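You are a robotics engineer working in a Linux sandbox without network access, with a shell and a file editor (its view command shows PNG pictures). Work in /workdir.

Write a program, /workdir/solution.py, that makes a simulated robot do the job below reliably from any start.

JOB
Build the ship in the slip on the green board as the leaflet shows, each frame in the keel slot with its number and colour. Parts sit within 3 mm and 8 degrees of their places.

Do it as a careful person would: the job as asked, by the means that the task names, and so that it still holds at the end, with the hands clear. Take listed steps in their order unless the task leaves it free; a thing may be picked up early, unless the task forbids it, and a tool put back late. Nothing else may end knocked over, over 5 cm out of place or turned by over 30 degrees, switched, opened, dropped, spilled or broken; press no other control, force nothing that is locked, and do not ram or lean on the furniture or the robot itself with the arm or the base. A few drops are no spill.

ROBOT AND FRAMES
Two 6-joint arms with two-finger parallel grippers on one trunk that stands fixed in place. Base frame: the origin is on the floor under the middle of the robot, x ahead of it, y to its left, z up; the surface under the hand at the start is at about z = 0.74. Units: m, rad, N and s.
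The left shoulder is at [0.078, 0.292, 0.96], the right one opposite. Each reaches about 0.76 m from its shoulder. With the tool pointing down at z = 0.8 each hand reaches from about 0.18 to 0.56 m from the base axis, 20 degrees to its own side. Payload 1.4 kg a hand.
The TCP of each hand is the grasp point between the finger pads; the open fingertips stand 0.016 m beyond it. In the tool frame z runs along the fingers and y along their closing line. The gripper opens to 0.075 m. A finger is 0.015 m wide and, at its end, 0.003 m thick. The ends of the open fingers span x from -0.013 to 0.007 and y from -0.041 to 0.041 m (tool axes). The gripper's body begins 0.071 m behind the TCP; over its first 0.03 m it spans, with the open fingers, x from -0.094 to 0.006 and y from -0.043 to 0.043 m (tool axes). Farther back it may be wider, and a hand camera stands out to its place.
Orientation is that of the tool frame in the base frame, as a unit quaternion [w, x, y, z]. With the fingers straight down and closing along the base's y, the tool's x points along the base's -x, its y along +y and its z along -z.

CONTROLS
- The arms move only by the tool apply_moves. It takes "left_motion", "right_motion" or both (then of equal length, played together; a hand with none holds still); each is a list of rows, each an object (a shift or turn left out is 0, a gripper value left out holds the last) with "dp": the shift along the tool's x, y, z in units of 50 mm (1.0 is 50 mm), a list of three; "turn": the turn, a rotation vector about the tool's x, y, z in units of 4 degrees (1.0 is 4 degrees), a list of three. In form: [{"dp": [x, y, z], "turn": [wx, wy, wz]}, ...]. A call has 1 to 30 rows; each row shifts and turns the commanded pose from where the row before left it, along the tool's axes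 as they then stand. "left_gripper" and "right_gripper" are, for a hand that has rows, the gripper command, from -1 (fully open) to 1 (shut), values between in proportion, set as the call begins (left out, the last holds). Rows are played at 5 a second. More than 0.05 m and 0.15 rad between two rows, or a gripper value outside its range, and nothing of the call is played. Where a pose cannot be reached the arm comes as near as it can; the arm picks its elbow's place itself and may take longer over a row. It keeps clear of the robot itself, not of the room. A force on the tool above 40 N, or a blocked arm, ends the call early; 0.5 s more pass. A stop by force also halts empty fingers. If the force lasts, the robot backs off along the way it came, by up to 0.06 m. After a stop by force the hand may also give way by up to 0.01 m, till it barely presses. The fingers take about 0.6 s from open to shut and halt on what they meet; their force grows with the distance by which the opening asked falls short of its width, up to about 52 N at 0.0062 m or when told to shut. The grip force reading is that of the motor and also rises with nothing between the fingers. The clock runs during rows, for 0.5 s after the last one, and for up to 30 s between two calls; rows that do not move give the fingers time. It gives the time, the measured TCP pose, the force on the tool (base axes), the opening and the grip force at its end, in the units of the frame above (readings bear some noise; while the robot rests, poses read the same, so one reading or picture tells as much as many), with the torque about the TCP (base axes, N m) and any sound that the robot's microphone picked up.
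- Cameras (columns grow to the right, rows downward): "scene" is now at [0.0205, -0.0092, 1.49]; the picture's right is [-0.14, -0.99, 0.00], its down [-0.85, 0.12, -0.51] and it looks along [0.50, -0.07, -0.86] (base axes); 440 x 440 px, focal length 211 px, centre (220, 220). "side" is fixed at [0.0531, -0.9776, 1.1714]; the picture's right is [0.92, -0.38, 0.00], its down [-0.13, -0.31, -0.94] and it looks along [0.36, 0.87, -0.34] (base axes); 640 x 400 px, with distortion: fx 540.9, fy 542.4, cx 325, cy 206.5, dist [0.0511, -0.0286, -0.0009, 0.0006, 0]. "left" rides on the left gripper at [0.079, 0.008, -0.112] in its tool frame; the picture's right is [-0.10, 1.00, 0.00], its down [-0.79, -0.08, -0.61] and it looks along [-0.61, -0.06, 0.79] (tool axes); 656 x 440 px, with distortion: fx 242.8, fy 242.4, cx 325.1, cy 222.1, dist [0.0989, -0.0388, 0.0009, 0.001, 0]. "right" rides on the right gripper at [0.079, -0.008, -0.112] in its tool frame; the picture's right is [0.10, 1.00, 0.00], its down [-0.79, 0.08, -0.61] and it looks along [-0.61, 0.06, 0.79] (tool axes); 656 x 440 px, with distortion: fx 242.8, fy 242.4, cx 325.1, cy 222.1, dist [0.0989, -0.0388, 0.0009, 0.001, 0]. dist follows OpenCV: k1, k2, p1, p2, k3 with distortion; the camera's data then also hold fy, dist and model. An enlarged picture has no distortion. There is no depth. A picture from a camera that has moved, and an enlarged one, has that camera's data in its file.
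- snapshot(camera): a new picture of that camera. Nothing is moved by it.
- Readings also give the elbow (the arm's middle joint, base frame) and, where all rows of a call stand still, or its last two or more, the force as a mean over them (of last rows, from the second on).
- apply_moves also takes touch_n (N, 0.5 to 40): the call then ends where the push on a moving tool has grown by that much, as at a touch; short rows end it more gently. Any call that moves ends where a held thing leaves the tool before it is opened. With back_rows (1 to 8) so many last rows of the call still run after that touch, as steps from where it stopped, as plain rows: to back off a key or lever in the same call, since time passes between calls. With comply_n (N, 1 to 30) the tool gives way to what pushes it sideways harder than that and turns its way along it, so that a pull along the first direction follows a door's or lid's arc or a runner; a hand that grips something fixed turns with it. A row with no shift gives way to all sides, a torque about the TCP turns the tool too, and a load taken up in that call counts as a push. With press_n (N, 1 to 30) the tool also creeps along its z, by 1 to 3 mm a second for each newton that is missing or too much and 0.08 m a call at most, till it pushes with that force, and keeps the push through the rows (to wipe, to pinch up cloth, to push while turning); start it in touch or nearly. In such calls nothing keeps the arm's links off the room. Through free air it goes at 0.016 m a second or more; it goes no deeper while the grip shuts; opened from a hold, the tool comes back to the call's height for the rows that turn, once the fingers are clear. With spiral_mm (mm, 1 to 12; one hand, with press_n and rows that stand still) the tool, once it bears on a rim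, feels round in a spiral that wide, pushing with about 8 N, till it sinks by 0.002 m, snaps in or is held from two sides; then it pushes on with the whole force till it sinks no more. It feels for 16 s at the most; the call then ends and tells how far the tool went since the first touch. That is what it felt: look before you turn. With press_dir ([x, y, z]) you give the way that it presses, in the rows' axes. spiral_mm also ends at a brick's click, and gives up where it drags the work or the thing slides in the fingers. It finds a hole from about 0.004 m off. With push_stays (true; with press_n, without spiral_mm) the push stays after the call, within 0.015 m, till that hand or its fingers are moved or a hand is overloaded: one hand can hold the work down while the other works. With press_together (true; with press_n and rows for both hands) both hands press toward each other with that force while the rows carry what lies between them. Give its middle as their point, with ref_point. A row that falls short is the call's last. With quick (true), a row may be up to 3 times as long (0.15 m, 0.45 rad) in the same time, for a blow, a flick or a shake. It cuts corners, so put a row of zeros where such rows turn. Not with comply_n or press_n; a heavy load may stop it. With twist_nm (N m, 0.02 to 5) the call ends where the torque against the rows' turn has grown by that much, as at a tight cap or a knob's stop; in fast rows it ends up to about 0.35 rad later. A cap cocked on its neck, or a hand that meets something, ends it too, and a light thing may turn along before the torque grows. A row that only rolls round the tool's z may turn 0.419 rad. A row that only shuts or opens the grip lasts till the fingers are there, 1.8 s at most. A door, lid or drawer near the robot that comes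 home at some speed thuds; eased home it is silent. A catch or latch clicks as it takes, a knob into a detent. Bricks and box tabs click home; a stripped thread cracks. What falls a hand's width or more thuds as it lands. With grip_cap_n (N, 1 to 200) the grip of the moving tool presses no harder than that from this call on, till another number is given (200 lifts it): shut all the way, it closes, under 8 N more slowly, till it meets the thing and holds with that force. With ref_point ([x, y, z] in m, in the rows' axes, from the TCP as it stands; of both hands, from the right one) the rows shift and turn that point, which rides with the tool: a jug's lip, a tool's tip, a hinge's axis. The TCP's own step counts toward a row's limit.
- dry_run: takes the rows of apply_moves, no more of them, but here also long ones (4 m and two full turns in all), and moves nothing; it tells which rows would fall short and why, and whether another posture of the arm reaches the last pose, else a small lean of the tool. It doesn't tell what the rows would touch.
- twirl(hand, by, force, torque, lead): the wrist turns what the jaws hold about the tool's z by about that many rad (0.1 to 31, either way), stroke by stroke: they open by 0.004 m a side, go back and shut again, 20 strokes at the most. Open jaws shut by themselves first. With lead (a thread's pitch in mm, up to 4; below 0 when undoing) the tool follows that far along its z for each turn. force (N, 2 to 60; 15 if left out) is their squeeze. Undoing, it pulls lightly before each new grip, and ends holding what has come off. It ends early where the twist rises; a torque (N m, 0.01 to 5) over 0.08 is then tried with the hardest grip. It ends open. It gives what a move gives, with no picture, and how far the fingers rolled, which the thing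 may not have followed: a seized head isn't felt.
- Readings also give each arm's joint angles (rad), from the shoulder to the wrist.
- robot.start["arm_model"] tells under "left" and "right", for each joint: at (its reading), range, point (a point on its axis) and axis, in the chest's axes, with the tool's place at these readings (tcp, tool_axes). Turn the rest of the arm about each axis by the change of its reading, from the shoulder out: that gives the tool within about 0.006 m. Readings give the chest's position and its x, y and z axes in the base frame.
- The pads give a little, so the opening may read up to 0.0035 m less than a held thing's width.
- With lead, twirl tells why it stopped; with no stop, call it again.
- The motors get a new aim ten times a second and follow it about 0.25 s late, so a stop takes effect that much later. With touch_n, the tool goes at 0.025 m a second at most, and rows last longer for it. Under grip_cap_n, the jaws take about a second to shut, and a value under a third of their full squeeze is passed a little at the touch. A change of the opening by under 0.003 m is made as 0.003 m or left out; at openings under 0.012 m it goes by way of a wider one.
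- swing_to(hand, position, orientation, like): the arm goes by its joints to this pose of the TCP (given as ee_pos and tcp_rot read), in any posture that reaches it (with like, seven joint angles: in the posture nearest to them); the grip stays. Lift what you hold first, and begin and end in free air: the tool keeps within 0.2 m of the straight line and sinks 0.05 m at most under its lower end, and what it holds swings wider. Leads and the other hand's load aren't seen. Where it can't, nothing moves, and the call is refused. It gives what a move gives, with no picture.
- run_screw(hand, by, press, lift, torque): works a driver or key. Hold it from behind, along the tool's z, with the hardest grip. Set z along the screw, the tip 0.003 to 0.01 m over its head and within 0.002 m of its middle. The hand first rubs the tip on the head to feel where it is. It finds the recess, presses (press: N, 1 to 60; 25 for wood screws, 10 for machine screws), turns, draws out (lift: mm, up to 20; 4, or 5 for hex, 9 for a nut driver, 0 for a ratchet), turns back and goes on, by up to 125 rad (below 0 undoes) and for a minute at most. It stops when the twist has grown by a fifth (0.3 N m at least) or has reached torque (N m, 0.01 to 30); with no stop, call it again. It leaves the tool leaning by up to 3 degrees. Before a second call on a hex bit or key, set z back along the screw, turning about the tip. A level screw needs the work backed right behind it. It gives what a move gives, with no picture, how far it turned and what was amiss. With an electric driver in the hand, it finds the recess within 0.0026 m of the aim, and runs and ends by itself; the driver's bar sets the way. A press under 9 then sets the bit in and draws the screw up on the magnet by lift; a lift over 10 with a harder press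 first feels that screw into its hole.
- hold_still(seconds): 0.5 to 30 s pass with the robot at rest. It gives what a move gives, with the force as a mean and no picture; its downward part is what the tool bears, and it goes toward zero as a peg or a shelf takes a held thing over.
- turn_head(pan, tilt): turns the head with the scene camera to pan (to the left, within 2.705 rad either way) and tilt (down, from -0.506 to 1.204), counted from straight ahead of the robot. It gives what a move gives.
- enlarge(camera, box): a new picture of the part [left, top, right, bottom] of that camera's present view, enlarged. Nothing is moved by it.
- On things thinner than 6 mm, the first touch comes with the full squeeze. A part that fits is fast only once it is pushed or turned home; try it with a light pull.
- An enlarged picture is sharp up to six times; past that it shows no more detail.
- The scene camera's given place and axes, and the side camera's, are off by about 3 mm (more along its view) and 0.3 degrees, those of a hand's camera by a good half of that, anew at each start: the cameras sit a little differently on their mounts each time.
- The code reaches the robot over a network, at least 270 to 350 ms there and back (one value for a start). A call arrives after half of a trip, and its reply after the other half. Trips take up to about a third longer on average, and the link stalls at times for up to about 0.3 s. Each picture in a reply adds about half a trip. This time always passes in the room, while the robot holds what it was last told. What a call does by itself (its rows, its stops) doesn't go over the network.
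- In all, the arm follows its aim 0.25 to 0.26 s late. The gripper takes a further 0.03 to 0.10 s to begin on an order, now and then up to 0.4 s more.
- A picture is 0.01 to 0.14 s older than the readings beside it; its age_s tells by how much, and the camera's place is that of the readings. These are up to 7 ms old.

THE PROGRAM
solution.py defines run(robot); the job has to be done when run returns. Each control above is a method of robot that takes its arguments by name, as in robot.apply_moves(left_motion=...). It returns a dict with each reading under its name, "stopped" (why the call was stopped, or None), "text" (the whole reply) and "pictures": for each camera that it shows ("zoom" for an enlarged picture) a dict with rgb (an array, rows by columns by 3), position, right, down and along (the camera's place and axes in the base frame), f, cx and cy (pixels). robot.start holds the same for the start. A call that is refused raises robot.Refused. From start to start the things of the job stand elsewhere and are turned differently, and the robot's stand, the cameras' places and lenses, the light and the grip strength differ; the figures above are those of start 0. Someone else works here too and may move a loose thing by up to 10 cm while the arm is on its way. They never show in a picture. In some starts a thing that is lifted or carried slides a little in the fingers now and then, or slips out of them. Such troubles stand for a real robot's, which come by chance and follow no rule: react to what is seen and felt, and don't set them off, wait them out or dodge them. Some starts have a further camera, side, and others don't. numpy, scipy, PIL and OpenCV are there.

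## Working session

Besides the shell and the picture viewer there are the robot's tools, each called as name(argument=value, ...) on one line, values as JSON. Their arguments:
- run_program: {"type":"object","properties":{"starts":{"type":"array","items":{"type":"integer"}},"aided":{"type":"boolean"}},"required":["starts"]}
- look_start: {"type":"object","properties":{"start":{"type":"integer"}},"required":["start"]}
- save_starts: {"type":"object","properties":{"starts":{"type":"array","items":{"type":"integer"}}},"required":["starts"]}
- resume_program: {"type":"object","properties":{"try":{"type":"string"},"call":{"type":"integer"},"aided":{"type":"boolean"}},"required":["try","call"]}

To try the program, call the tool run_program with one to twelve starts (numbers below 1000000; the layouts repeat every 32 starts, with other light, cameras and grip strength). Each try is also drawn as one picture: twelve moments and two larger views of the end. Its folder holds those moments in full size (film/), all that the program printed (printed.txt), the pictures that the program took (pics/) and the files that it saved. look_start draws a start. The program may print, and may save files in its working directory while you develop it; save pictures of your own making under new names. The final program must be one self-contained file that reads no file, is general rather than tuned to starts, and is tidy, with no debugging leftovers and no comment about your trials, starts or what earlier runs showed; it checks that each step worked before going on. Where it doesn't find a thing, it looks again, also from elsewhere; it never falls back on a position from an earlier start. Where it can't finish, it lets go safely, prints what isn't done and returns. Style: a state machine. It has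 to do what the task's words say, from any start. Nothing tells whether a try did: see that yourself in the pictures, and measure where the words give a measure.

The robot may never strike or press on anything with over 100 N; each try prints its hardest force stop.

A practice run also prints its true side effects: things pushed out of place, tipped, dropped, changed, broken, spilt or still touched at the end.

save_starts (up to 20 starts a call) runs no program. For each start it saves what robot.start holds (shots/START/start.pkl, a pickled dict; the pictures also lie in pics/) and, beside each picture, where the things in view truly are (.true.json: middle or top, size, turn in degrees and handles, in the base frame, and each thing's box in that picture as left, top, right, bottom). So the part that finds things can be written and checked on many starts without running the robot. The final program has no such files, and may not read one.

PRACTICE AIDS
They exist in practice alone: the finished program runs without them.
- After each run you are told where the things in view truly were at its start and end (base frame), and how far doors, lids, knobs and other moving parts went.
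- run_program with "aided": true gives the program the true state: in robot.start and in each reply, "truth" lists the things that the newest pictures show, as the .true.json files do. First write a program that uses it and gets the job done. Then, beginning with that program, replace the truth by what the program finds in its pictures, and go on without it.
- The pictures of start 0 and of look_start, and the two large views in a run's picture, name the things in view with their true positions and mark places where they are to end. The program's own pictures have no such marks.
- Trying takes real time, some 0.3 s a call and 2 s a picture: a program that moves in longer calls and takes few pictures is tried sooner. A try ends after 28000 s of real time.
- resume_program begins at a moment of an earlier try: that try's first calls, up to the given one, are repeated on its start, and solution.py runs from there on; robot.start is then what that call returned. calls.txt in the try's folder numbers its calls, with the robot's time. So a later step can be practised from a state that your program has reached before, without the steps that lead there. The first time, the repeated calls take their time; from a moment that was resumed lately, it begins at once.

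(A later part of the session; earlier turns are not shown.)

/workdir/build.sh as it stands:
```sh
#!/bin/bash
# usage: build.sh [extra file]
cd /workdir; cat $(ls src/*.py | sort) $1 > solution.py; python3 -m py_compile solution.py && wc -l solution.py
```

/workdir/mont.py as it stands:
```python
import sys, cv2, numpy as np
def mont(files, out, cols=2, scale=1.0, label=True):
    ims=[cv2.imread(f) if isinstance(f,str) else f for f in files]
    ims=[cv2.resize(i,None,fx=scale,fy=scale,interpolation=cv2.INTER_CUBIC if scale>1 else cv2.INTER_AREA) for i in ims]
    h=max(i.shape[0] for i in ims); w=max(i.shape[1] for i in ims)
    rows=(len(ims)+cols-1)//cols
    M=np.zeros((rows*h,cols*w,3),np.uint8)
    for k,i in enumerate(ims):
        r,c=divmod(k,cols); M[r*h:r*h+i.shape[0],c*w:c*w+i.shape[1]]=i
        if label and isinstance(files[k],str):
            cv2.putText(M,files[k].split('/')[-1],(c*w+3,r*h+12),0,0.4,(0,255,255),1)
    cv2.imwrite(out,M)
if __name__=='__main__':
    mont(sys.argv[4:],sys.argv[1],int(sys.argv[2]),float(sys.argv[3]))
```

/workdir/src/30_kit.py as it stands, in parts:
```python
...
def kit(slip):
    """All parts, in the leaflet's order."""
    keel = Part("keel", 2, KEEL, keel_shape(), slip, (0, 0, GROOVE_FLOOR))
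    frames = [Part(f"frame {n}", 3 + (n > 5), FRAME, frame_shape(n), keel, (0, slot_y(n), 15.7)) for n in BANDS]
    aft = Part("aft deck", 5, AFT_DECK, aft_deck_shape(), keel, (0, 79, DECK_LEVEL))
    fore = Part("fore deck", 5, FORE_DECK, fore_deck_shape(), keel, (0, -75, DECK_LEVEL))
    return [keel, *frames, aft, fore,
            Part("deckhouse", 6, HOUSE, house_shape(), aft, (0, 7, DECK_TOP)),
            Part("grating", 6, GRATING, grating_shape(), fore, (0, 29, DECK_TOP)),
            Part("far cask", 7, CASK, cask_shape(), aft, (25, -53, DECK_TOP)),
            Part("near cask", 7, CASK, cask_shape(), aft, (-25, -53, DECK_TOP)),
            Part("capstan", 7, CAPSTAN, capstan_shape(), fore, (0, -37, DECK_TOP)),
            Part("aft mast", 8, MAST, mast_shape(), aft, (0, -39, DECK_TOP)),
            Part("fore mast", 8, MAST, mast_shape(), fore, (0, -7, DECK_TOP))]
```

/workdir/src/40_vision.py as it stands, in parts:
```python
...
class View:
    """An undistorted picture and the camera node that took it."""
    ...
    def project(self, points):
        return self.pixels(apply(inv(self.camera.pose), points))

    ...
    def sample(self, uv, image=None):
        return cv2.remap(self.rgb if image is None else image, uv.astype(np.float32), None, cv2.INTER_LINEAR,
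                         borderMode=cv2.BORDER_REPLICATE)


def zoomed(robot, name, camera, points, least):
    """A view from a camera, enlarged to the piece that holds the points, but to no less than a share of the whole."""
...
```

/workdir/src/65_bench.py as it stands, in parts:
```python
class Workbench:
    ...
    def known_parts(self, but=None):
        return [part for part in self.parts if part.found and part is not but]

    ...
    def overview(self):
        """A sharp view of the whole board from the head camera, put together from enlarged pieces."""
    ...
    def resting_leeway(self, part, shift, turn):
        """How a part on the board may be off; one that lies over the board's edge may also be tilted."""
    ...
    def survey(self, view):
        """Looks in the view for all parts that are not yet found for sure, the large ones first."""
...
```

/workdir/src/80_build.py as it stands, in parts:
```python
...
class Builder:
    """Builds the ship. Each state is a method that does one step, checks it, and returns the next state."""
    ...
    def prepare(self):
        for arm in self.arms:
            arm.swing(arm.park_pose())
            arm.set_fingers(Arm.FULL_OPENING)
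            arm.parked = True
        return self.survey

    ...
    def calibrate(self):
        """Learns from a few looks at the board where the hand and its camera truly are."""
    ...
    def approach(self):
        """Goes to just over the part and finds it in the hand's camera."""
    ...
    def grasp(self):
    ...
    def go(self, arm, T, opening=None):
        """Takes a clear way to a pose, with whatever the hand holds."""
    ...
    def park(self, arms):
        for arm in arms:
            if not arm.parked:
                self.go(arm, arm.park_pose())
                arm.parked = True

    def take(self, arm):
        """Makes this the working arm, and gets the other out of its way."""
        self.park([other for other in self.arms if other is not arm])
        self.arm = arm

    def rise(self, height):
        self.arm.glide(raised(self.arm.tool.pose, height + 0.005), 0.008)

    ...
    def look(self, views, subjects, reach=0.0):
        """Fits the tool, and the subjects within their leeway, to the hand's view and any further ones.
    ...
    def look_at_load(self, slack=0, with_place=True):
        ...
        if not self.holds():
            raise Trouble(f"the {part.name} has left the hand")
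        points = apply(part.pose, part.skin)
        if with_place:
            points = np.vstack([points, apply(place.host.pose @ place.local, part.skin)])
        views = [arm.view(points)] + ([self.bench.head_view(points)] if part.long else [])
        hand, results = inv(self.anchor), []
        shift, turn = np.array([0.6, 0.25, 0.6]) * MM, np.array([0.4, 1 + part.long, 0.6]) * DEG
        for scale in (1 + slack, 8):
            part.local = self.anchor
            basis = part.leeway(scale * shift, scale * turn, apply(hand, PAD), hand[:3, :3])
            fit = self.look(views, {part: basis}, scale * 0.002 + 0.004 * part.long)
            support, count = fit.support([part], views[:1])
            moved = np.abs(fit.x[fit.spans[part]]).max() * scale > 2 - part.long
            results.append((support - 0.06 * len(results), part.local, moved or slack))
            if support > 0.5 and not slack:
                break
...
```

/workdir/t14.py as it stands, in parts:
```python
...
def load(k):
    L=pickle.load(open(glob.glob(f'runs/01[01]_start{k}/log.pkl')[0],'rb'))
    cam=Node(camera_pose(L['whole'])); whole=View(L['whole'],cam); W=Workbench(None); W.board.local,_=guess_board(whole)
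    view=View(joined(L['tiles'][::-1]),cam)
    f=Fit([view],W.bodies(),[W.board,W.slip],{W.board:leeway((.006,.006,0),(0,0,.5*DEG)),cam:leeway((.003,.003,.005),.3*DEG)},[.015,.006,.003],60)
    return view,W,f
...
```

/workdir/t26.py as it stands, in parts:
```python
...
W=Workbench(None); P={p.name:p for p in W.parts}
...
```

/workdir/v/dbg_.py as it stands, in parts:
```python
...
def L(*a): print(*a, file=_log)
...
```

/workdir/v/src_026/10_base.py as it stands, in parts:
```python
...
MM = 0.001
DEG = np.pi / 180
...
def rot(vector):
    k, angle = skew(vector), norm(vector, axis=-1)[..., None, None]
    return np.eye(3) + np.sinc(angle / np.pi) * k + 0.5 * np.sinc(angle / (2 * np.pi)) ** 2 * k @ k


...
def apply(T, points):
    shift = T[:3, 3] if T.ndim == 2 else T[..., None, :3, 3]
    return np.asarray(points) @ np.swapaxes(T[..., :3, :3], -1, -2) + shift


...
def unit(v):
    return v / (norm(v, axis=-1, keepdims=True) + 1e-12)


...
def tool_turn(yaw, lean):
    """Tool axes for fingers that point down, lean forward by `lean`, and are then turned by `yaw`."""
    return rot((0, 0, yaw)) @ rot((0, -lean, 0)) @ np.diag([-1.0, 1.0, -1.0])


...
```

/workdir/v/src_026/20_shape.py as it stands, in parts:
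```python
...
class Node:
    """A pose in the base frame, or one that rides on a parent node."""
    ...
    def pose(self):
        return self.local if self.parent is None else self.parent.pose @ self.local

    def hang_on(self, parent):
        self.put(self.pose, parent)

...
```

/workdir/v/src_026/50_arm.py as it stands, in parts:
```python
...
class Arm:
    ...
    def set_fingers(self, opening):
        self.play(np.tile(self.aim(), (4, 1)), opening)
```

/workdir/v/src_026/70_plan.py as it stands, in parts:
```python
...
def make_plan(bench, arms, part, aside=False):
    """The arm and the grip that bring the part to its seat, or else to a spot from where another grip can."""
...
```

View /workdir/runs/027_start7/film.png

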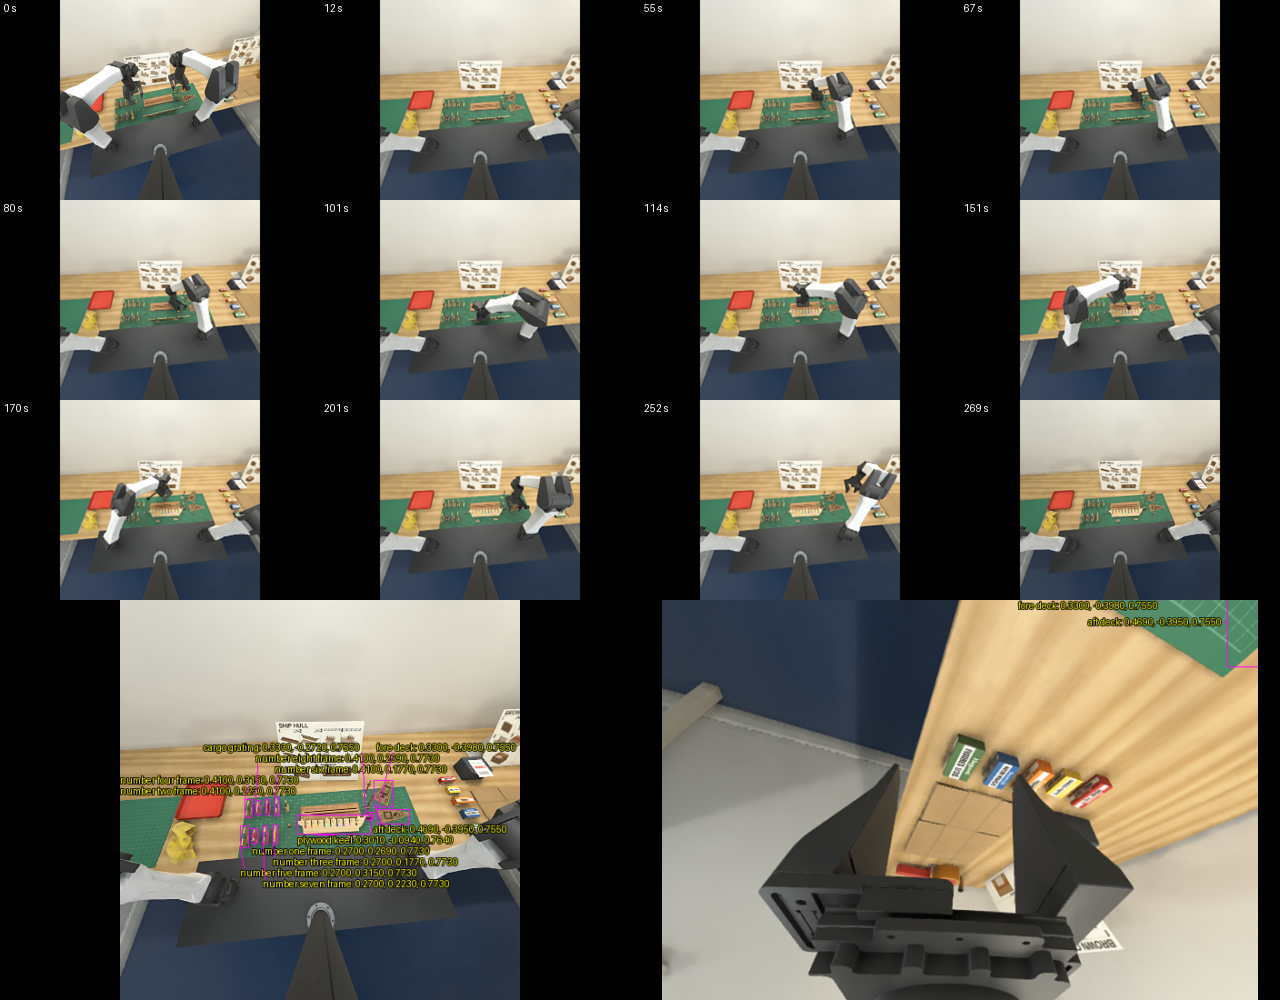

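```bash
cd /workdir && python3 mont.py v/o.png 2 1 runs/027_start5/f022.jpg runs/027_start5/f023.jpg runs/027_start8/f219.jpg runs/027_start8/f220.jpg runs/027_start8/f023.jpg runs/027_start8/f024.jpg; python3 -c "
import json
for t in json.load(open('shots/0/pics/000_scene.true.json'))['things']: print(t)
" | cut -c1-330 | head -8; ls runs/027_start5/pics | head; ls runs/027_start5/pics | wc -l
```

```text
{'name': 'plywood keel', 'centre': [0.33, -0.096, 0.783], 'size': [0.352, 0.005, 0.076], 'yaw': -90.0, 'tilt': 0, 'foot_top_z': [0.745, 0.821], 'box': [184, 231, 283, 251]}
{'name': 'number one frame', 'centre': [0.37, 0.269, 0.773], 'size': [0.005, 0.058, 0.056], 'yaw': -90.0, 'tilt': 0, 'foot_top_z': [0.745, 0.801], 'box': [129, 235, 136, 253]}
{'name': 'number two frame', 'centre': [0.51, 0.223, 0.773], 'size': [0.005, 0.071, 0.056], 'yaw': -90.0, 'tilt': 0, 'foot_top_z': [0.745, 0.801]}
{'name': 'number three frame', 'centre': [0.37, 0.177, 0.773], 'size': [0.005, 0.08, 0.056], 'yaw': -90.0, 'tilt': 0, 'foot_top_z': [0.745, 0.801], 'box': [156, 229, 161, 252]}
{'name': 'number four frame', 'centre': [0.51, 0.315, 0.773], 'size': [0.005, 0.086, 0.056], 'yaw': -90.0, 'tilt': 0, 'foot_top_z': [0.745, 0.801]}
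{'name': 'number five frame', 'centre': [0.37, 0.315, 0.773], 'size': [0.005, 0.09, 0.056], 'yaw': -90.0, 'tilt': 0, 'foot_top_z': [0.745, 0.801], 'box': [115, 236, 125, 259]}
{'name': 'number six frame', 'centre': [0.51, 0.177, 0.773], 'size': [0.005, 0.083, 0.056], 'yaw': -90.0, 'tilt': 0, 'foot_top_z': [0.745, 0.801], 'box': [157, 198, 161, 220]}
{'name': 'number seven frame', 'centre': [0.37, 0.223, 0.773], 'size': [0.005, 0.075, 0.056], 'yaw': -90.0, 'tilt': 0, 'foot_top_z': [0.745, 0.801], 'box': [143, 231, 149, 253]}
000_left.json
000_left.png
000_right.json
000_right.png
000_scene.json
000_scene.png
000_side.json
000_side.png
007_zoom.json
007_zoom.png
548
```

View /workdir/v/o.png

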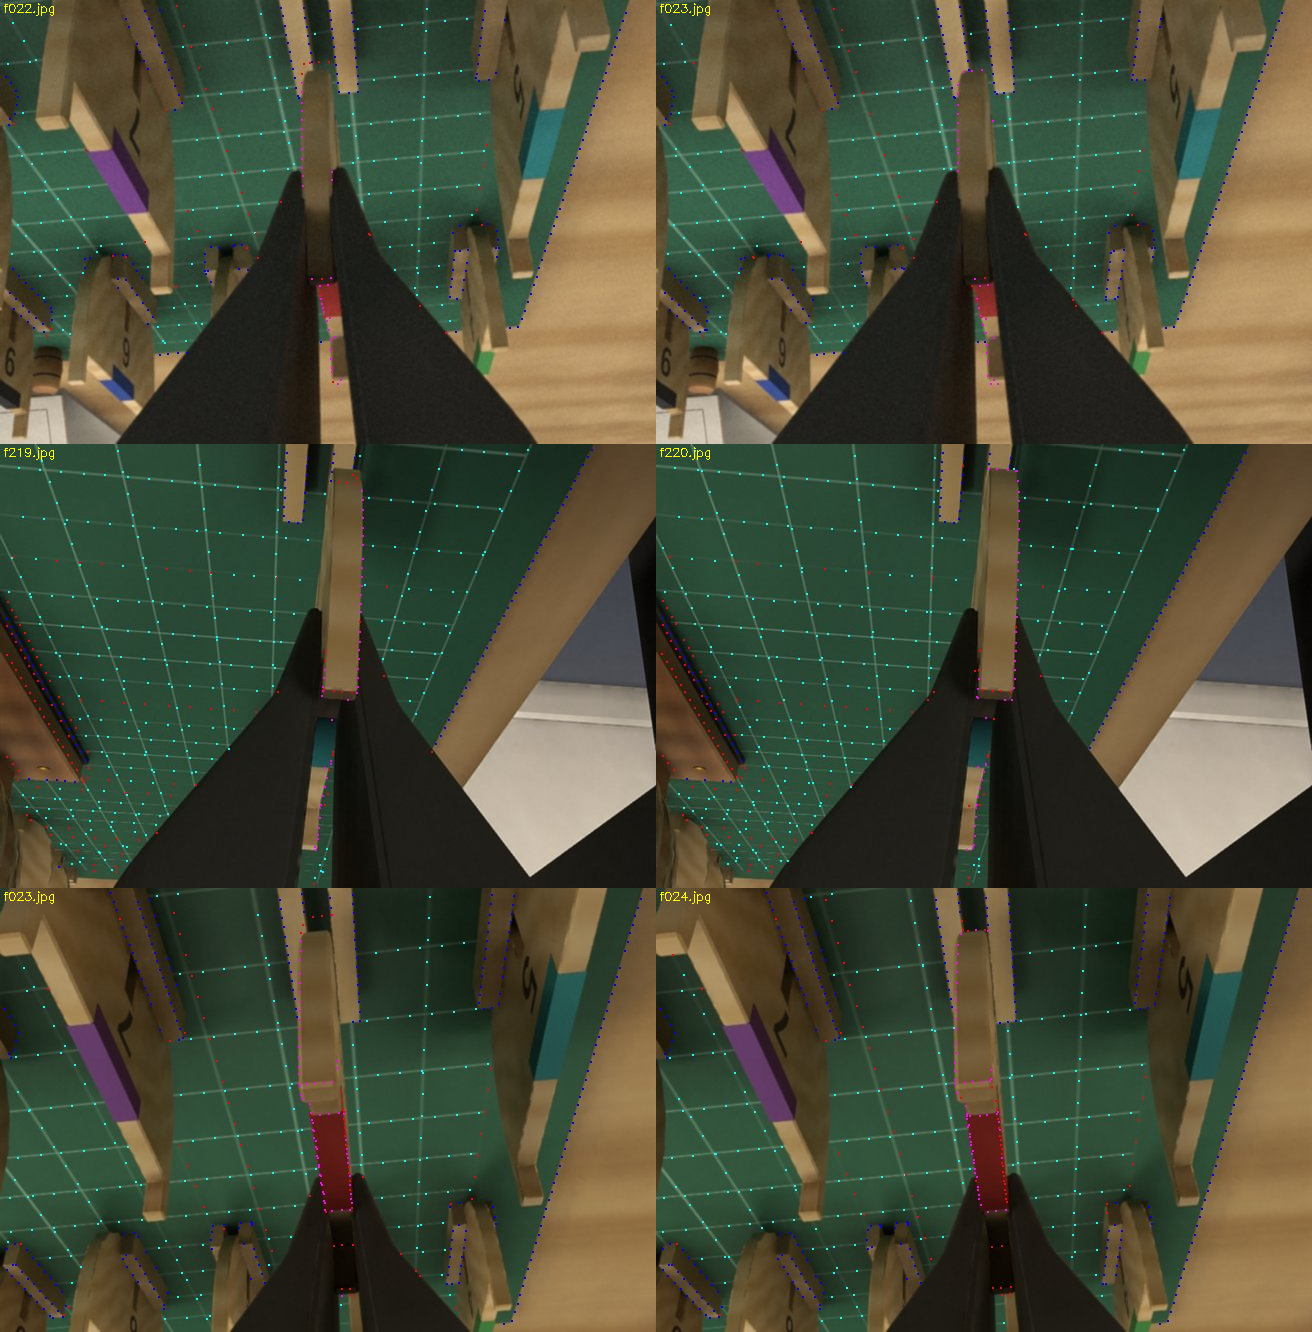

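```bash
cd /workdir && ./lg 027_start11 | awk '/^\[425/{p=1} p' | grep -v '^ f[0-9]* v1.*st 0.[6-9]' | cut -c1-190 | head -40; echo; ./lg 027_start3 | awk '/^\[742/{p=1} p' | grep -v '^ f[0-9]* v1.*st 0.[6-9]' | cut -c1-190 | awk 'NR<20 || NR>42' | head -50
```

```text
[425 t=904 real=2190 cpu=84] choose frame 1
 plan frame 1 left cost 1.8 spot [-23. 0. 40.] lean 35 to keel [0. 120. 15.7]
[425 t=904 real=2191 cpu=85] approach frame 1
 f202 v2 tool[-0.1 -0. -0.1][0. 0.1 -0.] st 0.77/1184 | frame 1 0.62/76 [-2.9 0.2 0.][1.5 1.6 -0.2]
[428 t=906 real=2197 cpu=85] grasp frame 1
[433 t=917 real=2214 cpu=86] carry frame 1
 f206 v2 tool[0.6 1.3 -0.7][-0. -0.2 0.1] st 0.71/1302 | keel 0.76/255 [0.4 -0. 0.2][0.1 -0. -0.1] | frame 1 0.76/26 [-0.1 0. 0.1][-0.1 0.5 -0.1]
[436 t=922 real=2227 cpu=87] line_up frame 1
 gate 50 f208 [-1.7 -1.4 51.] r[-0.2 -0.5 -0.2] aim [-0.9 0.5] d [0.1 -0.1 -0.8] F [-0.3 -0.2 0.9] w 3.9
 gate 50 f209 [-2.1 0.8 48.8] r[0.1 0.4 0.1] aim [-0.9 0.5] d [0.3 -0.4 0.7] F [-2.8 2.8 0.3] w 3.9
[440 t=932 real=2249 cpu=88] work_in frame 1
 gate 50 f209 [-2.1 0.8 48.8] r[0.1 0.4 0.1] aim [-0.9 0.5] d [0.3 -0.4 0.7] F [-2.8 2.8 0.3] w 3.9
 gate 34 f210 [-0.3 0.6 33.8] r[0. -0. -0.3] aim [-0.9 0.5] d [-0.3 -0. 0.6] F [-0.5 0.5 -0.1] w 3.9
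 gate 17 f211 [0.5 0. 21.1] r[0.1 -1.5 -1.] aim [-0.9 0.5] d [-1.2 0. -3.8] F [-0.1 -0.9 1.8] w 3.9
 gate 17 f212 [0.5 0.2 21.1] r[-0.5 -1.9 0.2] aim [-0.9 0.5] d [-2.8 1.1 -4.2] F [-0.2 0.8 1.7] w 3.9
 gate 17 f213 [1.1 0.2 20.9] r[-0.1 -0.6 0.3] aim [-1. 0.4] d [-2.2 0.3 -4.3] F [3.1 -2.6 2.8] w 3.9
 gate 17 f214 [1.2 0.2 20.9] r[-0.2 -0.5 0.2] aim [-1. 0.4] d [-3.2 1.5 -4.3] F [0.8 -0.5 3.1] w 3.9
 gate 17 f215 [-0.4 0.1 20.9] r[-0.2 0.5 -0.2] aim [-1.5 0.4] d [-0.7 0.6 -3.8] F [-0.4 1. 2.2] w 3.9
 gate 17 f216 [0.5 0.1 21.] r[-0.5 -1. -0.1] aim [-1.5 0.4] d [-3.6 1.5 -5.] F [1.2 -2.3 3.3] w 3.9
 gate 17 f217 [0. 0.2 21.] r[0. 0.1 -0.1] aim [-1.5 0.4] d [-1.2 -0.1 -3.3] F [-1.8 1.3 1.2] w 3.9
 gate 17 f218 [-0.2 0.1 21.] r[-0.3 -0.8 -0.1] aim [-1.5 0.4] d [-3.6 0.9 -4.8] F [0.3 -1.4 3.1] w 3.9
 gate 17 f219 [1.2 0.1 21.] r[-0.1 -0.4 -0.1] aim [-1.2 0.5] d [-2.2 0.2 -3.6] F [0. -0.6 2.6] w 3.9
 gate 17 f220 [0.4 0.2 21.] r[-0.3 -0.4 0.3] aim [-1.5 0.2] d [-0.8 0.5 -3.7] F [0.2 0.3 1.3] w 3.9
 gate 17 f221 [0.3 0.2 21.] r[-0.1 -0.4 -0.1] aim [-1.5 0.2] d [-3.2 1.2 -4.9] F [1.3 -1.2 3.1] w 3.9
 gate 17 f223 [0.5 -0.1 20.6] r[0.6 -0.8 -0.9] aim [-2. 0.7] d [-1.5 -0.5 -4.] F [-0.3 0.2 1.4] w 3.9
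 gate 17 f224 [-0.5 0.2 20.9] r[-0.4 -0.7 0.3] aim [-2. 0.7] d [-4.1 1.6 -4.3] F [0.5 -0.5 2.4] w 3.9
 gate 17 f225 [-0.4 0.2 21.] r[-0.2 0.8 0.2] aim [-2.3 0.8] d [-1.2 -0. -3.6] F [-0.1 0.4 2.1] w 3.9
 gate 17 f226 [-0.4 0.2 21.1] r[-0.6 -1.1 0.2] aim [-2.3 0.8] d [-4.1 2. -4.8] F [0.8 0.5 3.2] w 3.9
 gate 17 f227 [0.1 0.1 20.9] r[0. 0.6 -0.1] aim [-1.5 0.2] d [-0.8 0. -3.8] F [-1.5 1.3 2.7] w 3.9
 gate 17 f228 [0.6 0.1 21.] r[-0.4 -1.2 -0.2] aim [-1.5 0.2] d [-4. 1.3 -4.9] F [0.2 -0.5 2.8] w 3.9
 gate 17 f229 [-0.5 0.2 20.9] r[-0.2 0.7 -0.1] aim [-1.8 0.6] d [-1. 0.1 -4.2] F [-1.3 0.2 1.9] w 3.9
 gate 17 f230 [-0.5 0.1 21.] r[-0.5 -1.1 -0.1] aim [-1.8 0.6] d [-3. 1.7 -5.] F [1.9 -1.1 3.8] w 3.9
 gate 17 f231 [0.4 0.1 20.9] r[0.1 0.3 -0.1] aim [-1.2 0.1] d [-1.2 -0.9 -3.4] F [-0.5 -0.9 1.6] w 3.9
 gate 17 f232 [0.5 0.1 20.9] r[-0.2 -1.3 -0.2] aim [-1.2 0.1] d [-3.6 1. -5.] F [2. -1.9 3.1] w 3.9
 gate 17 f233 [1.3 0.2 20.9] r[-0.2 1. 0.3] aim [-1.7 0.2] d [-2.1 0.8 -3.4] F [-1.3 0.4 1.1] w 3.9
 gate 17 f234 [-0.9 0. 20.9] r[0.5 -0. -0.9] aim [-1.6 0.6] d [-0.8 -0.4 -3.7] F [0. 0. 2.7] w 3.9
 gate 17 f235 [-1.2 0.2 21.] r[-0.4 -1.6 0.3] aim [-1.6 0.6] d [-2.9 1.3 -4.7] F [0.6 -0.5 2.6] w 3.9
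 gate 17 f236 [3.1 0.3 19.] r[-0.2 2. 0.1] aim [-0.4 2.1] d [-1.6 0.4 -2.2] F [-0.6 0.1 0.1] w 3.9
 gate -2 f238 [3.8 -0.6 5.5] r[-0.9 0.1 -0.3] aim [-0.4 2.1] d [-5.4 3.3 -7.] F [1.2 -1.6 3.1] w 3.9
 gate -2 f239 [4. -0.7 5.5] r[-1.1 -0.6 -0.3] aim [-0.4 2.1] d [-6.2 5.7 -6.4] F [1.6 -1.5 2.9] w 4.1

[742 t=1534 real=3459 cpu=144] choose frame 6
 plan frame 7 left cost 4.8 spot [-20. 0. 40.] lean 56 to keel [0. -60. 15.7]
[742 t=1534 real=3459 cpu=144] approach frame 7
 f356 v2 tool[0.1 -0.8 0.2][0.1 0.2 0.2] st 0.75/1504 | frame 7 0.82/56 [-1.4 0.2 -0.1][0.2 -0.1 -0.2]
[745 t=1539 real=3466 cpu=145] grasp frame 7
[750 t=1549 real=3480 cpu=146] carry frame 7
 f360 v2 tool[-0.5 1.5 1.1][-0.3 -0.1 -0.2] st 0.61/1484 | keel 0.74/268 [0.2 -0. 0.2][-0. 0.1 0.] | frame 7 0.64/28 [-0.5 0.1 -0.2][-0. 0.1 -0.1]
[753 t=1555 real=3492 cpu=147] line_up frame 7
 gate 50 f362 [-2.6 -1.5 47.7] r[0.2 0.1 -0.3] aim [-0.7 0.7] d [-0. -0. 1.] F [2.4 -6.1 0.1] w 3.8
 gate 50 f363 [-0.9 1.2 49.3] r[-0. -0. -0.] aim [-0.7 0.7] d [-0.1 -0.5 1.] F [1. -0.7 1.2] w 3.8
[757 t=1565 real=3509 cpu=148] work_in frame 7
 gate 50 f363 [-0.9 1.2 49.3] r[-0. -0. -0.] aim [-0.7 0.7] d [-0.1 -0.5 1.] F [1. -0.7 1.2] w 3.8
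 gate 34 f364 [-0.4 1.4 35.9] r[-0.2 0. -0.1] aim [-0.7 0.7] d [0.7 0. -1.7] F [-0.4 0.9 1.1] w 3.8
 gate 17 f365 [0.5 1.3 19.6] r[-0.2 -0.4 -0.2] aim [-0.7 0.7] d [-0.9 -0.4 -2.2] F [0.3 -0.3 2.2] w 3.8
 gate -2 f366 [1.2 1.1 19.9] r[-0.6 -4.3 0.6] aim [-0.7 0.7] d [-4.5 1.5 -19.7] F [-2.6 3.1 3.9] w 3.8
 gate -2 f367 [1.2 1.1 19.7] r[-0.8 -2.2 0.8] aim [-0.7 0.7] d [-4.4 3.1 -20.7] F [-2. 1.5 3.8] w 3.8
 gate -2 f368 [1.2 1.1 19.8] r[-0.9 -2.2 0.6] aim [-0.7 0.7] d [-6.1 4.3 -20.6] F [-2. -1.1 4.7] w 3.8
 gate -2 f369 [1.3 1. 19.8] r[-1. -2.5 0.7] aim [-0.7 0.7] d [-6.2 5.6 -20.3] F [0. -1.7 4.5] w 4.2
 gate -2 f370 [-0.1 1.2 19.6] r[0.3 -2. 0.2] aim [-1.2 0.3] d [-2.2 -0.6 -20.8] F [-3.2 2.8 5.2] w 3.8
 gate 17 f394 [0.3 1. 20.5] r[-0.2 -1.8 0.2] aim [-0.3 -0.] d [-2.3 0. -4.7] F [-0.9 0.4 1.3] w 3.8
 gate 17 f395 [0.4 1.2 20.8] r[0.3 1. 0.1] aim [-0.7 -0.1] d [-0.6 -1. -3.3] F [1.3 -0.3 -0.8] w 3.8
 gate 17 f396 [0.3 1.2 20.6] r[0.2 -1.5 0.4] aim [-0.7 -1.3] d [-1.2 -2.2 -3.1] F [-4.6 7.2 1.6] w 3.8
 gate 17 f397 [-0.4 1.2 20.6] r[0.5 0.2 0.1] aim [-0.7 -1.3] d [-1.5 -1. -5.] F [-0.5 -0.8 0.7] w 3.8
 gate 17 f398 [-1.5 -0.5 28.3] r[0.7 -0.7 0.1] aim [0.1 -1.3] d [2. -0.9 -10.2] F [-2.9 1.7 5.6] w 3.8
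 EXC Trouble('the frame 7 does not go in')
[829 t=1738 real=3981 cpu=158] recover frame 7
[830 t=1741 real=3988 cpu=158] carry frame 7
 f400 v2 tool[0.7 0.2 -0.8][-0. 0.3 -0.1] st 0.62/1509 | keel 0.72/289 [-0.1 -0.6 0.2][-0. 0.7 -0.1] | frame 7 0.63/26 [-0.4 0.1 0.6][-0. 0.3 0.1]
[833 t=1742 real=3995 cpu=159] line_up frame 7
 gate 50 f402 [0.1 1. 51.1] r[0. -0.2 0.1] aim [-0.7 0.7] d [-0.5 -0.3 -0.6] F [-1.4 0.9 -0.2] w 3.8
[835 t=1748 real=4003 cpu=160] work_in frame 7
 gate 50 f402 [0.1 1. 51.1] r[0. -0.2 0.1] aim [-0.7 0.7] d [-0.5 -0.3 -0.6] F [-1.4 0.9 -0.2] w 3.8
 gate 34 f403 [0. 1.2 36.5] r[-0.1 -0. -0.] aim [-0.7 0.7] d [-0.3 0.2 -2.6] F [0.6 -0.4 0.5] w 3.8
 gate 17 f404 [0.6 1. 19.1] r[-0.5 0.1 -0.1] aim [-0.7 0.7] d [-0.3 -0.5 -1.5] F [-0.1 -0.5 1.1] w 3.8
 gate -2 f405 [0.3 1.1 3.5] r[-0.8 -1.2 0.1] aim [-0.7 0.7] d [-3. 1.2 -5.1] F [0. 0. 0.8] w 3.8
 gate -2 f406 [0.2 1. 3.4] r[-1. -1.1 0.] aim [-0.7 0.7] d [-4. 2. -5.1] F [-0.1 -1.6 0.9] w 3.8
 gate -2 f407 [-0.2 0.9 1.] r[-1.2 -0.7 -0.1] aim [-0.7 0.7] d [-4.8 4.4 -5.4] F [1.4 -2. 1.] w 3.8
 gate -2 f408 [0.4 0.7 1.2] r[-1.4 -1.8 0.4] aim [-0.7 0.7] d [-5.5 5.5 -9.5] F [0.6 -1.2 2.6] w 3.8
 f409 v1 tool[-1. -0.3 0.4][0.2 0. -0.3] st 0.22/365 | keel 0.07/190 [-0. 0.1 0.][-0. -0.7 0.] | frame 7 0.55/17 [-0.1 -0.1 0.1][-0.1 0.1 0.1]
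 f410 v2 tool[-0.3 -0.5 -0.9][-0.2 -0.6 -0.5] st 0.33/1196 | keel 0.07/190 [-0. -0.2 0.][-0. -0.4 0.] | frame 7 0.59/17 [-0.2 -0. 0.1][-0. 0.1 0.]
 EXC Trouble('the left camera does not make out the board')
[850 t=1775 real=4067 cpu=162] recover frame 7
[851 t=1779 real=4075 cpu=162] set_down frame 7
[851 t=1779 real=4076 cpu=163] carry frame 7
 f411 v2 tool[0.3 1.5 0.3][0. 0.1 0.] st 0.41/1635 | keel 0.04/34 [0.1 0.3 0.1][-0. 1.9 -0.] | frame 7 0.49/26 [-0.2 0.2 0.1][0.3 -0. -0.1]
 EXC Trouble('the left camera does not make out the board')
[854 t=1785 real=4091 cpu=163] recover frame 7
[855 t=1788 real=4097 cpu=163] carry frame 7
 f412 v2 tool[0.1 1.4 0.1][0. 0.1 -0.1] st 0.38/1606 | keel 0.08/34 [0. 0.1 0.2][0. 1.3 0.] | frame 7 0.51/28 [-0.3 0.2 0.1][0.3 -0. -0.1]
 EXC Trouble('the left camera does not make out the board')
```

```bash
cd /workdir && cat t26.py | head -40; cat > x9.py <<'EOF'

import pickle
def run(robot):
    B=Builder(robot); B.prepare(); B.survey(); arm=B.arms[0]; B.take(arm); B.part=B.bench.parts[1]; B.calibrate()
    out=[]; W=B.bench
    for yaw in (-90,90,-60):
      for p in sorted(W.parts[1:10],key=lambda p:(round(p.pose[0,3],2),p.pose[1,3])):
        mid=apply(p.pose,(0,0,.02)); R=tool_turn(yaw*DEG,0); T=pose(mid-R@np.array([-.079*.62,0,.112*.62]),R)
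        try:
            B.go(arm,T,.075); B.part=p
            pts=apply(p.pose,p.shape.corners); v=zoomed(robot,'left',arm.camera,pts,.2)
            fit=B.look([v],{p:W.resting_leeway(p,.002,2*DEG)},.004)
            out.append((p.name,v.f,v.centre,v.gain,v.camera.pose,np.clip(v.rgb,0,255).astype(np.uint8),{**{q.name:q.pose for q in W.known_parts()},'board':W.board.pose,'f0':arm.fingers[0].pose,'f1':arm.fingers[1].pose}))
        except (Trouble,robot.Refused) as e: print(yaw,p.name,e)
    pickle.dump(out,open('faces.pkl','wb'))
EOF
./build.sh x9.py
```

```text
from dev import *
def looks(run):
    out=[]
    with open(f'runs/{run}/looks.pkl','rb') as f:
        while True:
            try: out.append(pickle.load(f))
            except EOFError: return out
def mkview(l):
    n,calls,name,f,centre,gain,cam,jpg,poses,held=l
    v=View.__new__(View); v.camera=Node(cam); v.f=f; v.centre=centre; v.gain=gain
    v.rgb=cv2.imdecode(jpg,1).astype(np.float32); v.height,v.width=v.rgb.shape[:2]
    return v
W=Workbench(None); P={p.name:p for p in W.parts}
def crop(l,size=330,draw=False,part=None,zr=None):
    v=mkview(l); p=part or P[l[2]]; T=l[8][l[2]]; pts=p.shape.points
    if zr: pts=pts[(pts[:,2]>=zr[0]*MM)&(pts[:,2]<=zr[1]*MM)]
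    uv=v.project(apply(T,pts)); c=(uv.min(0)+uv.max(0))/2; h=np.ptp(uv,axis=0).max()*0.62+4; s=size/(2*h)
    M=np.array([[s,0,size/2-s*c[0]],[0,s,size/2-s*c[1]]])
    im=cv2.warpAffine((255*(v.rgb/255)**0.6).astype(np.uint8)[:,:,::-1].copy(),M,(size,size),flags=cv2.INTER_CUBIC)
    if draw:
        e=p.shape.edges; sight=(inv(T)@v.camera.pose)[:3,3]-e[:,:3]
        a,b=np.sum(sight*e[:,6:9],1)>0,np.sum(sight*e[:,9:12],1)>0
        for x in e[np.where(e[:,12]>0,a!=b,a|b)]:
            q=v.project(apply(T,x[:6].reshape(2,3)))@M[:,:2].T+M[:,2]
            cv2.line(im,*[tuple(np.rint(8*k).astype(int).tolist()) for k in q],(255,0,255),1,cv2.LINE_AA,3)
    cv2.putText(im,f'{l[0]}',(2,12),0,.45,(0,255,255))
    return im
if __name__=='__main__':
    L=[l for k in (0,6,4) for l in looks(f'026_start{k}')]
    rows=[]
    for name in ('grating','far cask','capstan'):
        c=[l for l in L if l[2]==name and name in l[8]]; h=[l for l in c if l[9]]; f=[l for l in c if not l[9]]
        rows.append(np.hstack([crop(f[-3]),crop(h[0]),crop(h[len(h)//2]),crop(f[-1],draw=True)]))
    c=[l for l in L if l[2]=='aft mast']; 
    rows.append(np.hstack([crop(c[1],zr=(90,140)),crop(c[1],zr=(90,140),draw=True),crop(c[2],zr=(0,10)),crop(c[3],zr=(0,10),draw=True)]))
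    cv2.imwrite('v/a.png',np.vstack(rows))
1964 solution.py
```

run_program(starts=[0,8], aided=true)

```text
start 0: the program ran to its end; ended at 143 s after 103 calls; force stops 0; side effects: none; picture: runs/028_start0/film.png
truly, at the start (base frame, m): plywood keel middle [0.33, -0.096, 0.783], turned -90.0 degrees; number one frame middle [0.37, 0.269, 0.773], turned -90.0 degrees; number two frame middle [0.51, 0.223, 0.773], turned -90.0 degrees; number three frame middle [0.37, 0.177, 0.773], turned -90.0 degrees; number four frame middle [0.51, 0.315, 0.773], turned -90.0 degrees; number five frame middle [0.37, 0.315, 0.773], turned -90.0 degrees; number six frame middle [0.51, 0.177, 0.773], turned -90.0 degrees; number seven frame middle [0.37, 0.223, 0.773], turned -90.0 degrees; number eight frame middle [0.51, 0.269, 0.773], turned -90.0 degrees; number nine frame middle [0.51, 0.131, 0.773], turned -90.0 degrees; aft deck middle [0.57, -0.399, 0.755], turned 16.0 degrees; fore deck middle [0.43, -0.398, 0.755], turned -90.0 degrees; white deckhouse middle [0.275, -0.192, 0.759], turned -112.0 degrees; cargo grating middle [0.391, -0.271, 0.755], turned 133.0 degrees; brass capstan middle [0.452, -0.504, 0.756], turned -150.0 degrees; water cask middle [0.4, 0.13, 0.755], turned 150.0 degrees
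truly, at the end (base frame, m): plywood keel middle [0.33, -0.096, 0.783], turned -90.0 degrees; number one frame middle [0.37, 0.269, 0.773], turned -90.0 degrees; number two frame middle [0.51, 0.223, 0.773], turned -90.0 degrees; number three frame middle [0.37, 0.177, 0.773], turned -90.0 degrees; number four frame middle [0.51, 0.315, 0.773], turned -90.0 degrees; number five frame middle [0.37, 0.315, 0.773], turned -90.0 degrees; number six frame middle [0.51, 0.177, 0.773], turned -90.0 degrees; number seven frame middle [0.37, 0.223, 0.773], turned -90.0 degrees; number eight frame middle [0.51, 0.269, 0.773], turned -90.0 degrees; number nine frame middle [0.51, 0.131, 0.773], turned -90.0 degrees; aft deck middle [0.57, -0.399, 0.755], turned 16.0 degrees; fore deck middle [0.43, -0.398, 0.755], turned -90.0 degrees; white deckhouse middle [0.275, -0.192, 0.759], turned -112.0 degrees; cargo grating middle [0.391, -0.271, 0.755], turned 133.0 degrees; brass capstan middle [0.452, -0.504, 0.756], turned -150.0 degrees; water cask middle [0.4, 0.13, 0.755], turned 150.0 degrees

start 8: the program ran to its end; ended at 151 s after 101 calls; force stops 0; side effects: none; picture: runs/028_start8/film.png
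truly, at the start (base frame, m): plywood keel middle [0.28, -0.146, 0.783], turned -90.0 degrees; number one frame middle [0.32, 0.219, 0.773], turned -90.0 degrees; number two frame middle [0.46, 0.173, 0.773], turned -90.0 degrees; number three frame middle [0.32, 0.127, 0.773], turned -90.0 degrees; number four frame middle [0.46, 0.265, 0.773], turned -90.0 degrees; number five frame middle [0.32, 0.265, 0.773], turned -90.0 degrees; number six frame middle [0.46, 0.127, 0.773], turned -90.0 degrees; number seven frame middle [0.32, 0.173, 0.773], turned -90.0 degrees; number eight frame middle [0.46, 0.219, 0.773], turned -90.0 degrees; number nine frame middle [0.46, 0.081, 0.773], turned -90.0 degrees; aft deck middle [0.492, -0.524, 0.755], turned -105.0 degrees; fore deck middle [0.362, -0.477, 0.755], turned 94.0 degrees; white deckhouse middle [0.217, -0.298, 0.759], turned -151.0 degrees; cargo grating middle [0.24, -0.442, 0.755], turned 149.0 degrees; brass capstan middle [0.232, -0.577, 0.751], turned 91.0 degrees; water cask middle [0.558, 0.125, 0.75], turned 121.0 degrees
truly, at the end (base frame, m): plywood keel middle [0.28, -0.146, 0.783], turned -90.0 degrees; number one frame middle [0.32, 0.219, 0.773], turned -90.0 degrees; number two frame middle [0.46, 0.173, 0.773], turned -90.0 degrees; number three frame middle [0.32, 0.127, 0.773], turned -90.0 degrees; number four frame middle [0.46, 0.265, 0.773], turned -90.0 degrees; number five frame middle [0.32, 0.265, 0.773], turned -90.0 degrees; number six frame middle [0.46, 0.127, 0.773], turned -90.0 degrees; number seven frame middle [0.32, 0.173, 0.773], turned -90.0 degrees; number eight frame middle [0.46, 0.219, 0.773], turned -90.0 degrees; number nine frame middle [0.46, 0.081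, 0.773], turned -90.0 degrees; aft deck middle [0.492, -0.524, 0.755], turned -105.0 degrees; fore deck middle [0.362, -0.477, 0.755], turned 94.0 degrees; white deckhouse middle [0.217, -0.298, 0.759], turned -151.0 degrees; cargo grating middle [0.24, -0.442, 0.755], turned 149.0 degrees; brass capstan middle [0.232, -0.577, 0.751], turned 91.0 degrees; water cask middle [0.558, 0.125, 0.75], turned 121.0 degrees
```

```bash
cd /workdir && cat > t35.py <<'EOF'
from t26 import *
def faces():
    out=[]
    for k in (0,8):
        for name,f,centre,gain,cam,rgb,po in pickle.load(open(f'runs/028_start{k}/faces.pkl','rb')):
            v=View.__new__(View); v.camera=Node(cam); v.f=f; v.centre=centre; v.gain=gain; v.rgb=rgb.astype(np.float32); v.height,v.width=rgb.shape[:2]
            out.append((name,v,po))
    return out
def rect(name,v,po,s=6.2,T=None,shape=None):
    T=po[name] if T is None else T; side=np.sign((inv(T)@v.camera.pose)[1,3])
    xs,zs=np.meshgrid(np.arange(-50,50,1/s),np.arange(60,-4,-1/s)); pts=np.stack([xs,np.full_like(xs,2.52*side),zs],-1)*MM
    im=v.sample(v.project(pts@T[:3,:3].T+T[:3,3])); im=(255*np.clip(im/v.gain/200,0,1)**.8).astype(np.uint8)[:,:,::-1].copy()
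    loop=(shape or P[name].shape).loops; face=[l for l in loop if len(l[0])>10][0][0]/MM
    for a,b in zip(face,np.roll(face,-1,0)):
        for t in np.linspace(0,1,2+int(norm(a-b)*.7)):
            p=a+t*(b-a); cv2.circle(im,(int(round((p[0]+50)*s)),int(round((60-p[2])*s))),1,(255,0,255),-1)
    cv2.putText(im,name,(2,12),0,.5,(0,255,255)); return im
if __name__=='__main__':
    F=faces(); print(len(F)); ims=[rect(*[f for f in F if f[0]==f'frame {n}'][int(sys.argv[1])],s=5) for n in range(1,10)]
    cv2.imwrite('v/o.png',np.vstack([np.hstack(ims[i:i+3]) for i in (0,3,6)]))
EOF
python3 t35.py 0
```

```text
54
```

View /workdir/v/o.png

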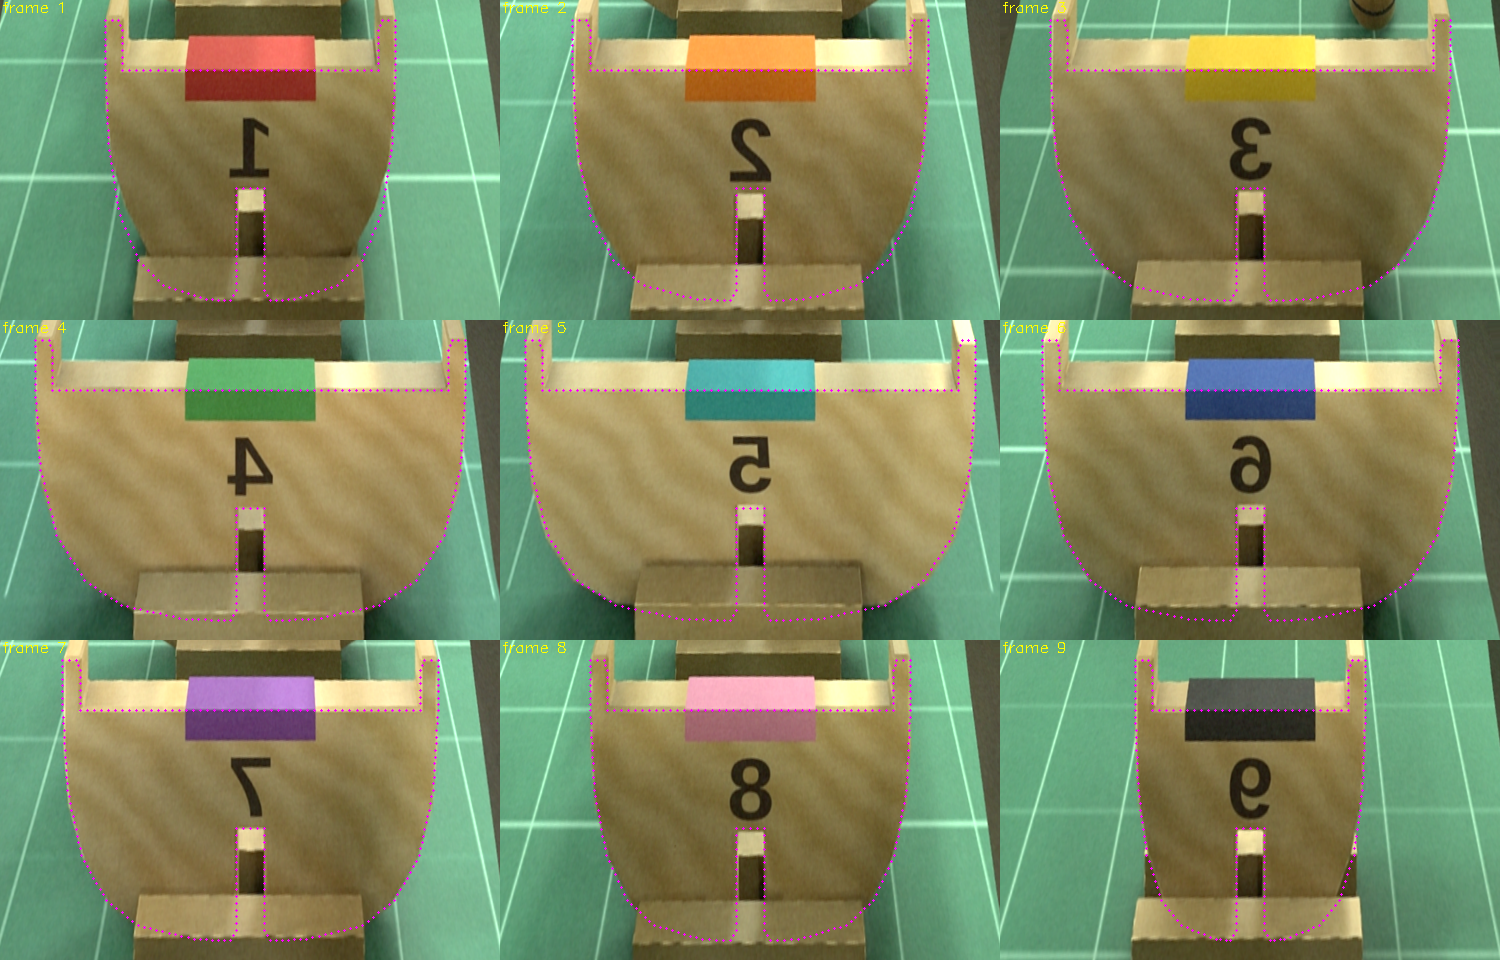

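```bash
cd /workdir && cat > x9.py <<'EOF'

import pickle
def run(robot):
    B=Builder(robot); B.prepare(); B.survey(); L,R=B.arms; W=B.bench
    B.take(R); B.part=W.parts[1]; B.calibrate(); B.take(L); B.calibrate()
    k=int(round((W.board.pose[1,3]+.136)/.05)); out=[]
    for j,p in enumerate(W.parts[1+3*k:4+3*k]):
        B.part=p; B.arm=L; B.plan=make_plan(W,[L],p); B.plan=B.plan._replace(grip=p.grips[1,0,9]); 
        B.approach(); B.grasp()
        F=pose((.40,.07,.90)); B.go(L,F@inv(p.local))
        for yaw,lean,d in ((90,40,.07),(80,55,.09)):
            Rm=tool_turn(yaw*DEG,lean*DEG); T=pose(apply(F,(0,0,.02))-Rm@(unit(np.array([-.079,0,.112]))*d),Rm)
            try:
                B.go(R,T,.075); v=zoomed(robot,'right',R.camera,apply(p.pose,p.shape.corners),.2)
                out.append((p.name,v.f,v.centre,np.ones(3),v.camera.pose,np.clip(v.rgb,0,255).astype(np.uint8),{p.name:p.pose,'f0':L.fingers[0].pose,'f1':L.fingers[1].pose}))
            except (Trouble,robot.Refused) as e: print(yaw,p.name,e)
        pickle.dump(out,open('faces.pkl','wb'))
        B.go(R,pose((.3,-.25,.97),tool_turn(45*DEG,10*DEG)))
        D=W.board.pose@pose([(-.085,.12,.05),(.0,.06,.07),(.085,.14,.04)][j],rot((0,0,[.3,0,-.2][j]))); B.go(L,D@inv(p.local))
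        L.set_fingers(.03); B.anchor=None; p.hang_on(W.board); p.merit=0; B.rise(.03)
    B.park(B.arms); W.overview()
EOF
sed -i 's/        for scale in (1 + slack, 8):/        for scale in (1 + slack, 8)[:1]:/' src/80_build.py; ./build.sh x9.py; sed -i 's/(1 + slack, 8)\[:1\]:/(1 + slack, 8):/' src/80_build.py
```

```text
1970 solution.py
```

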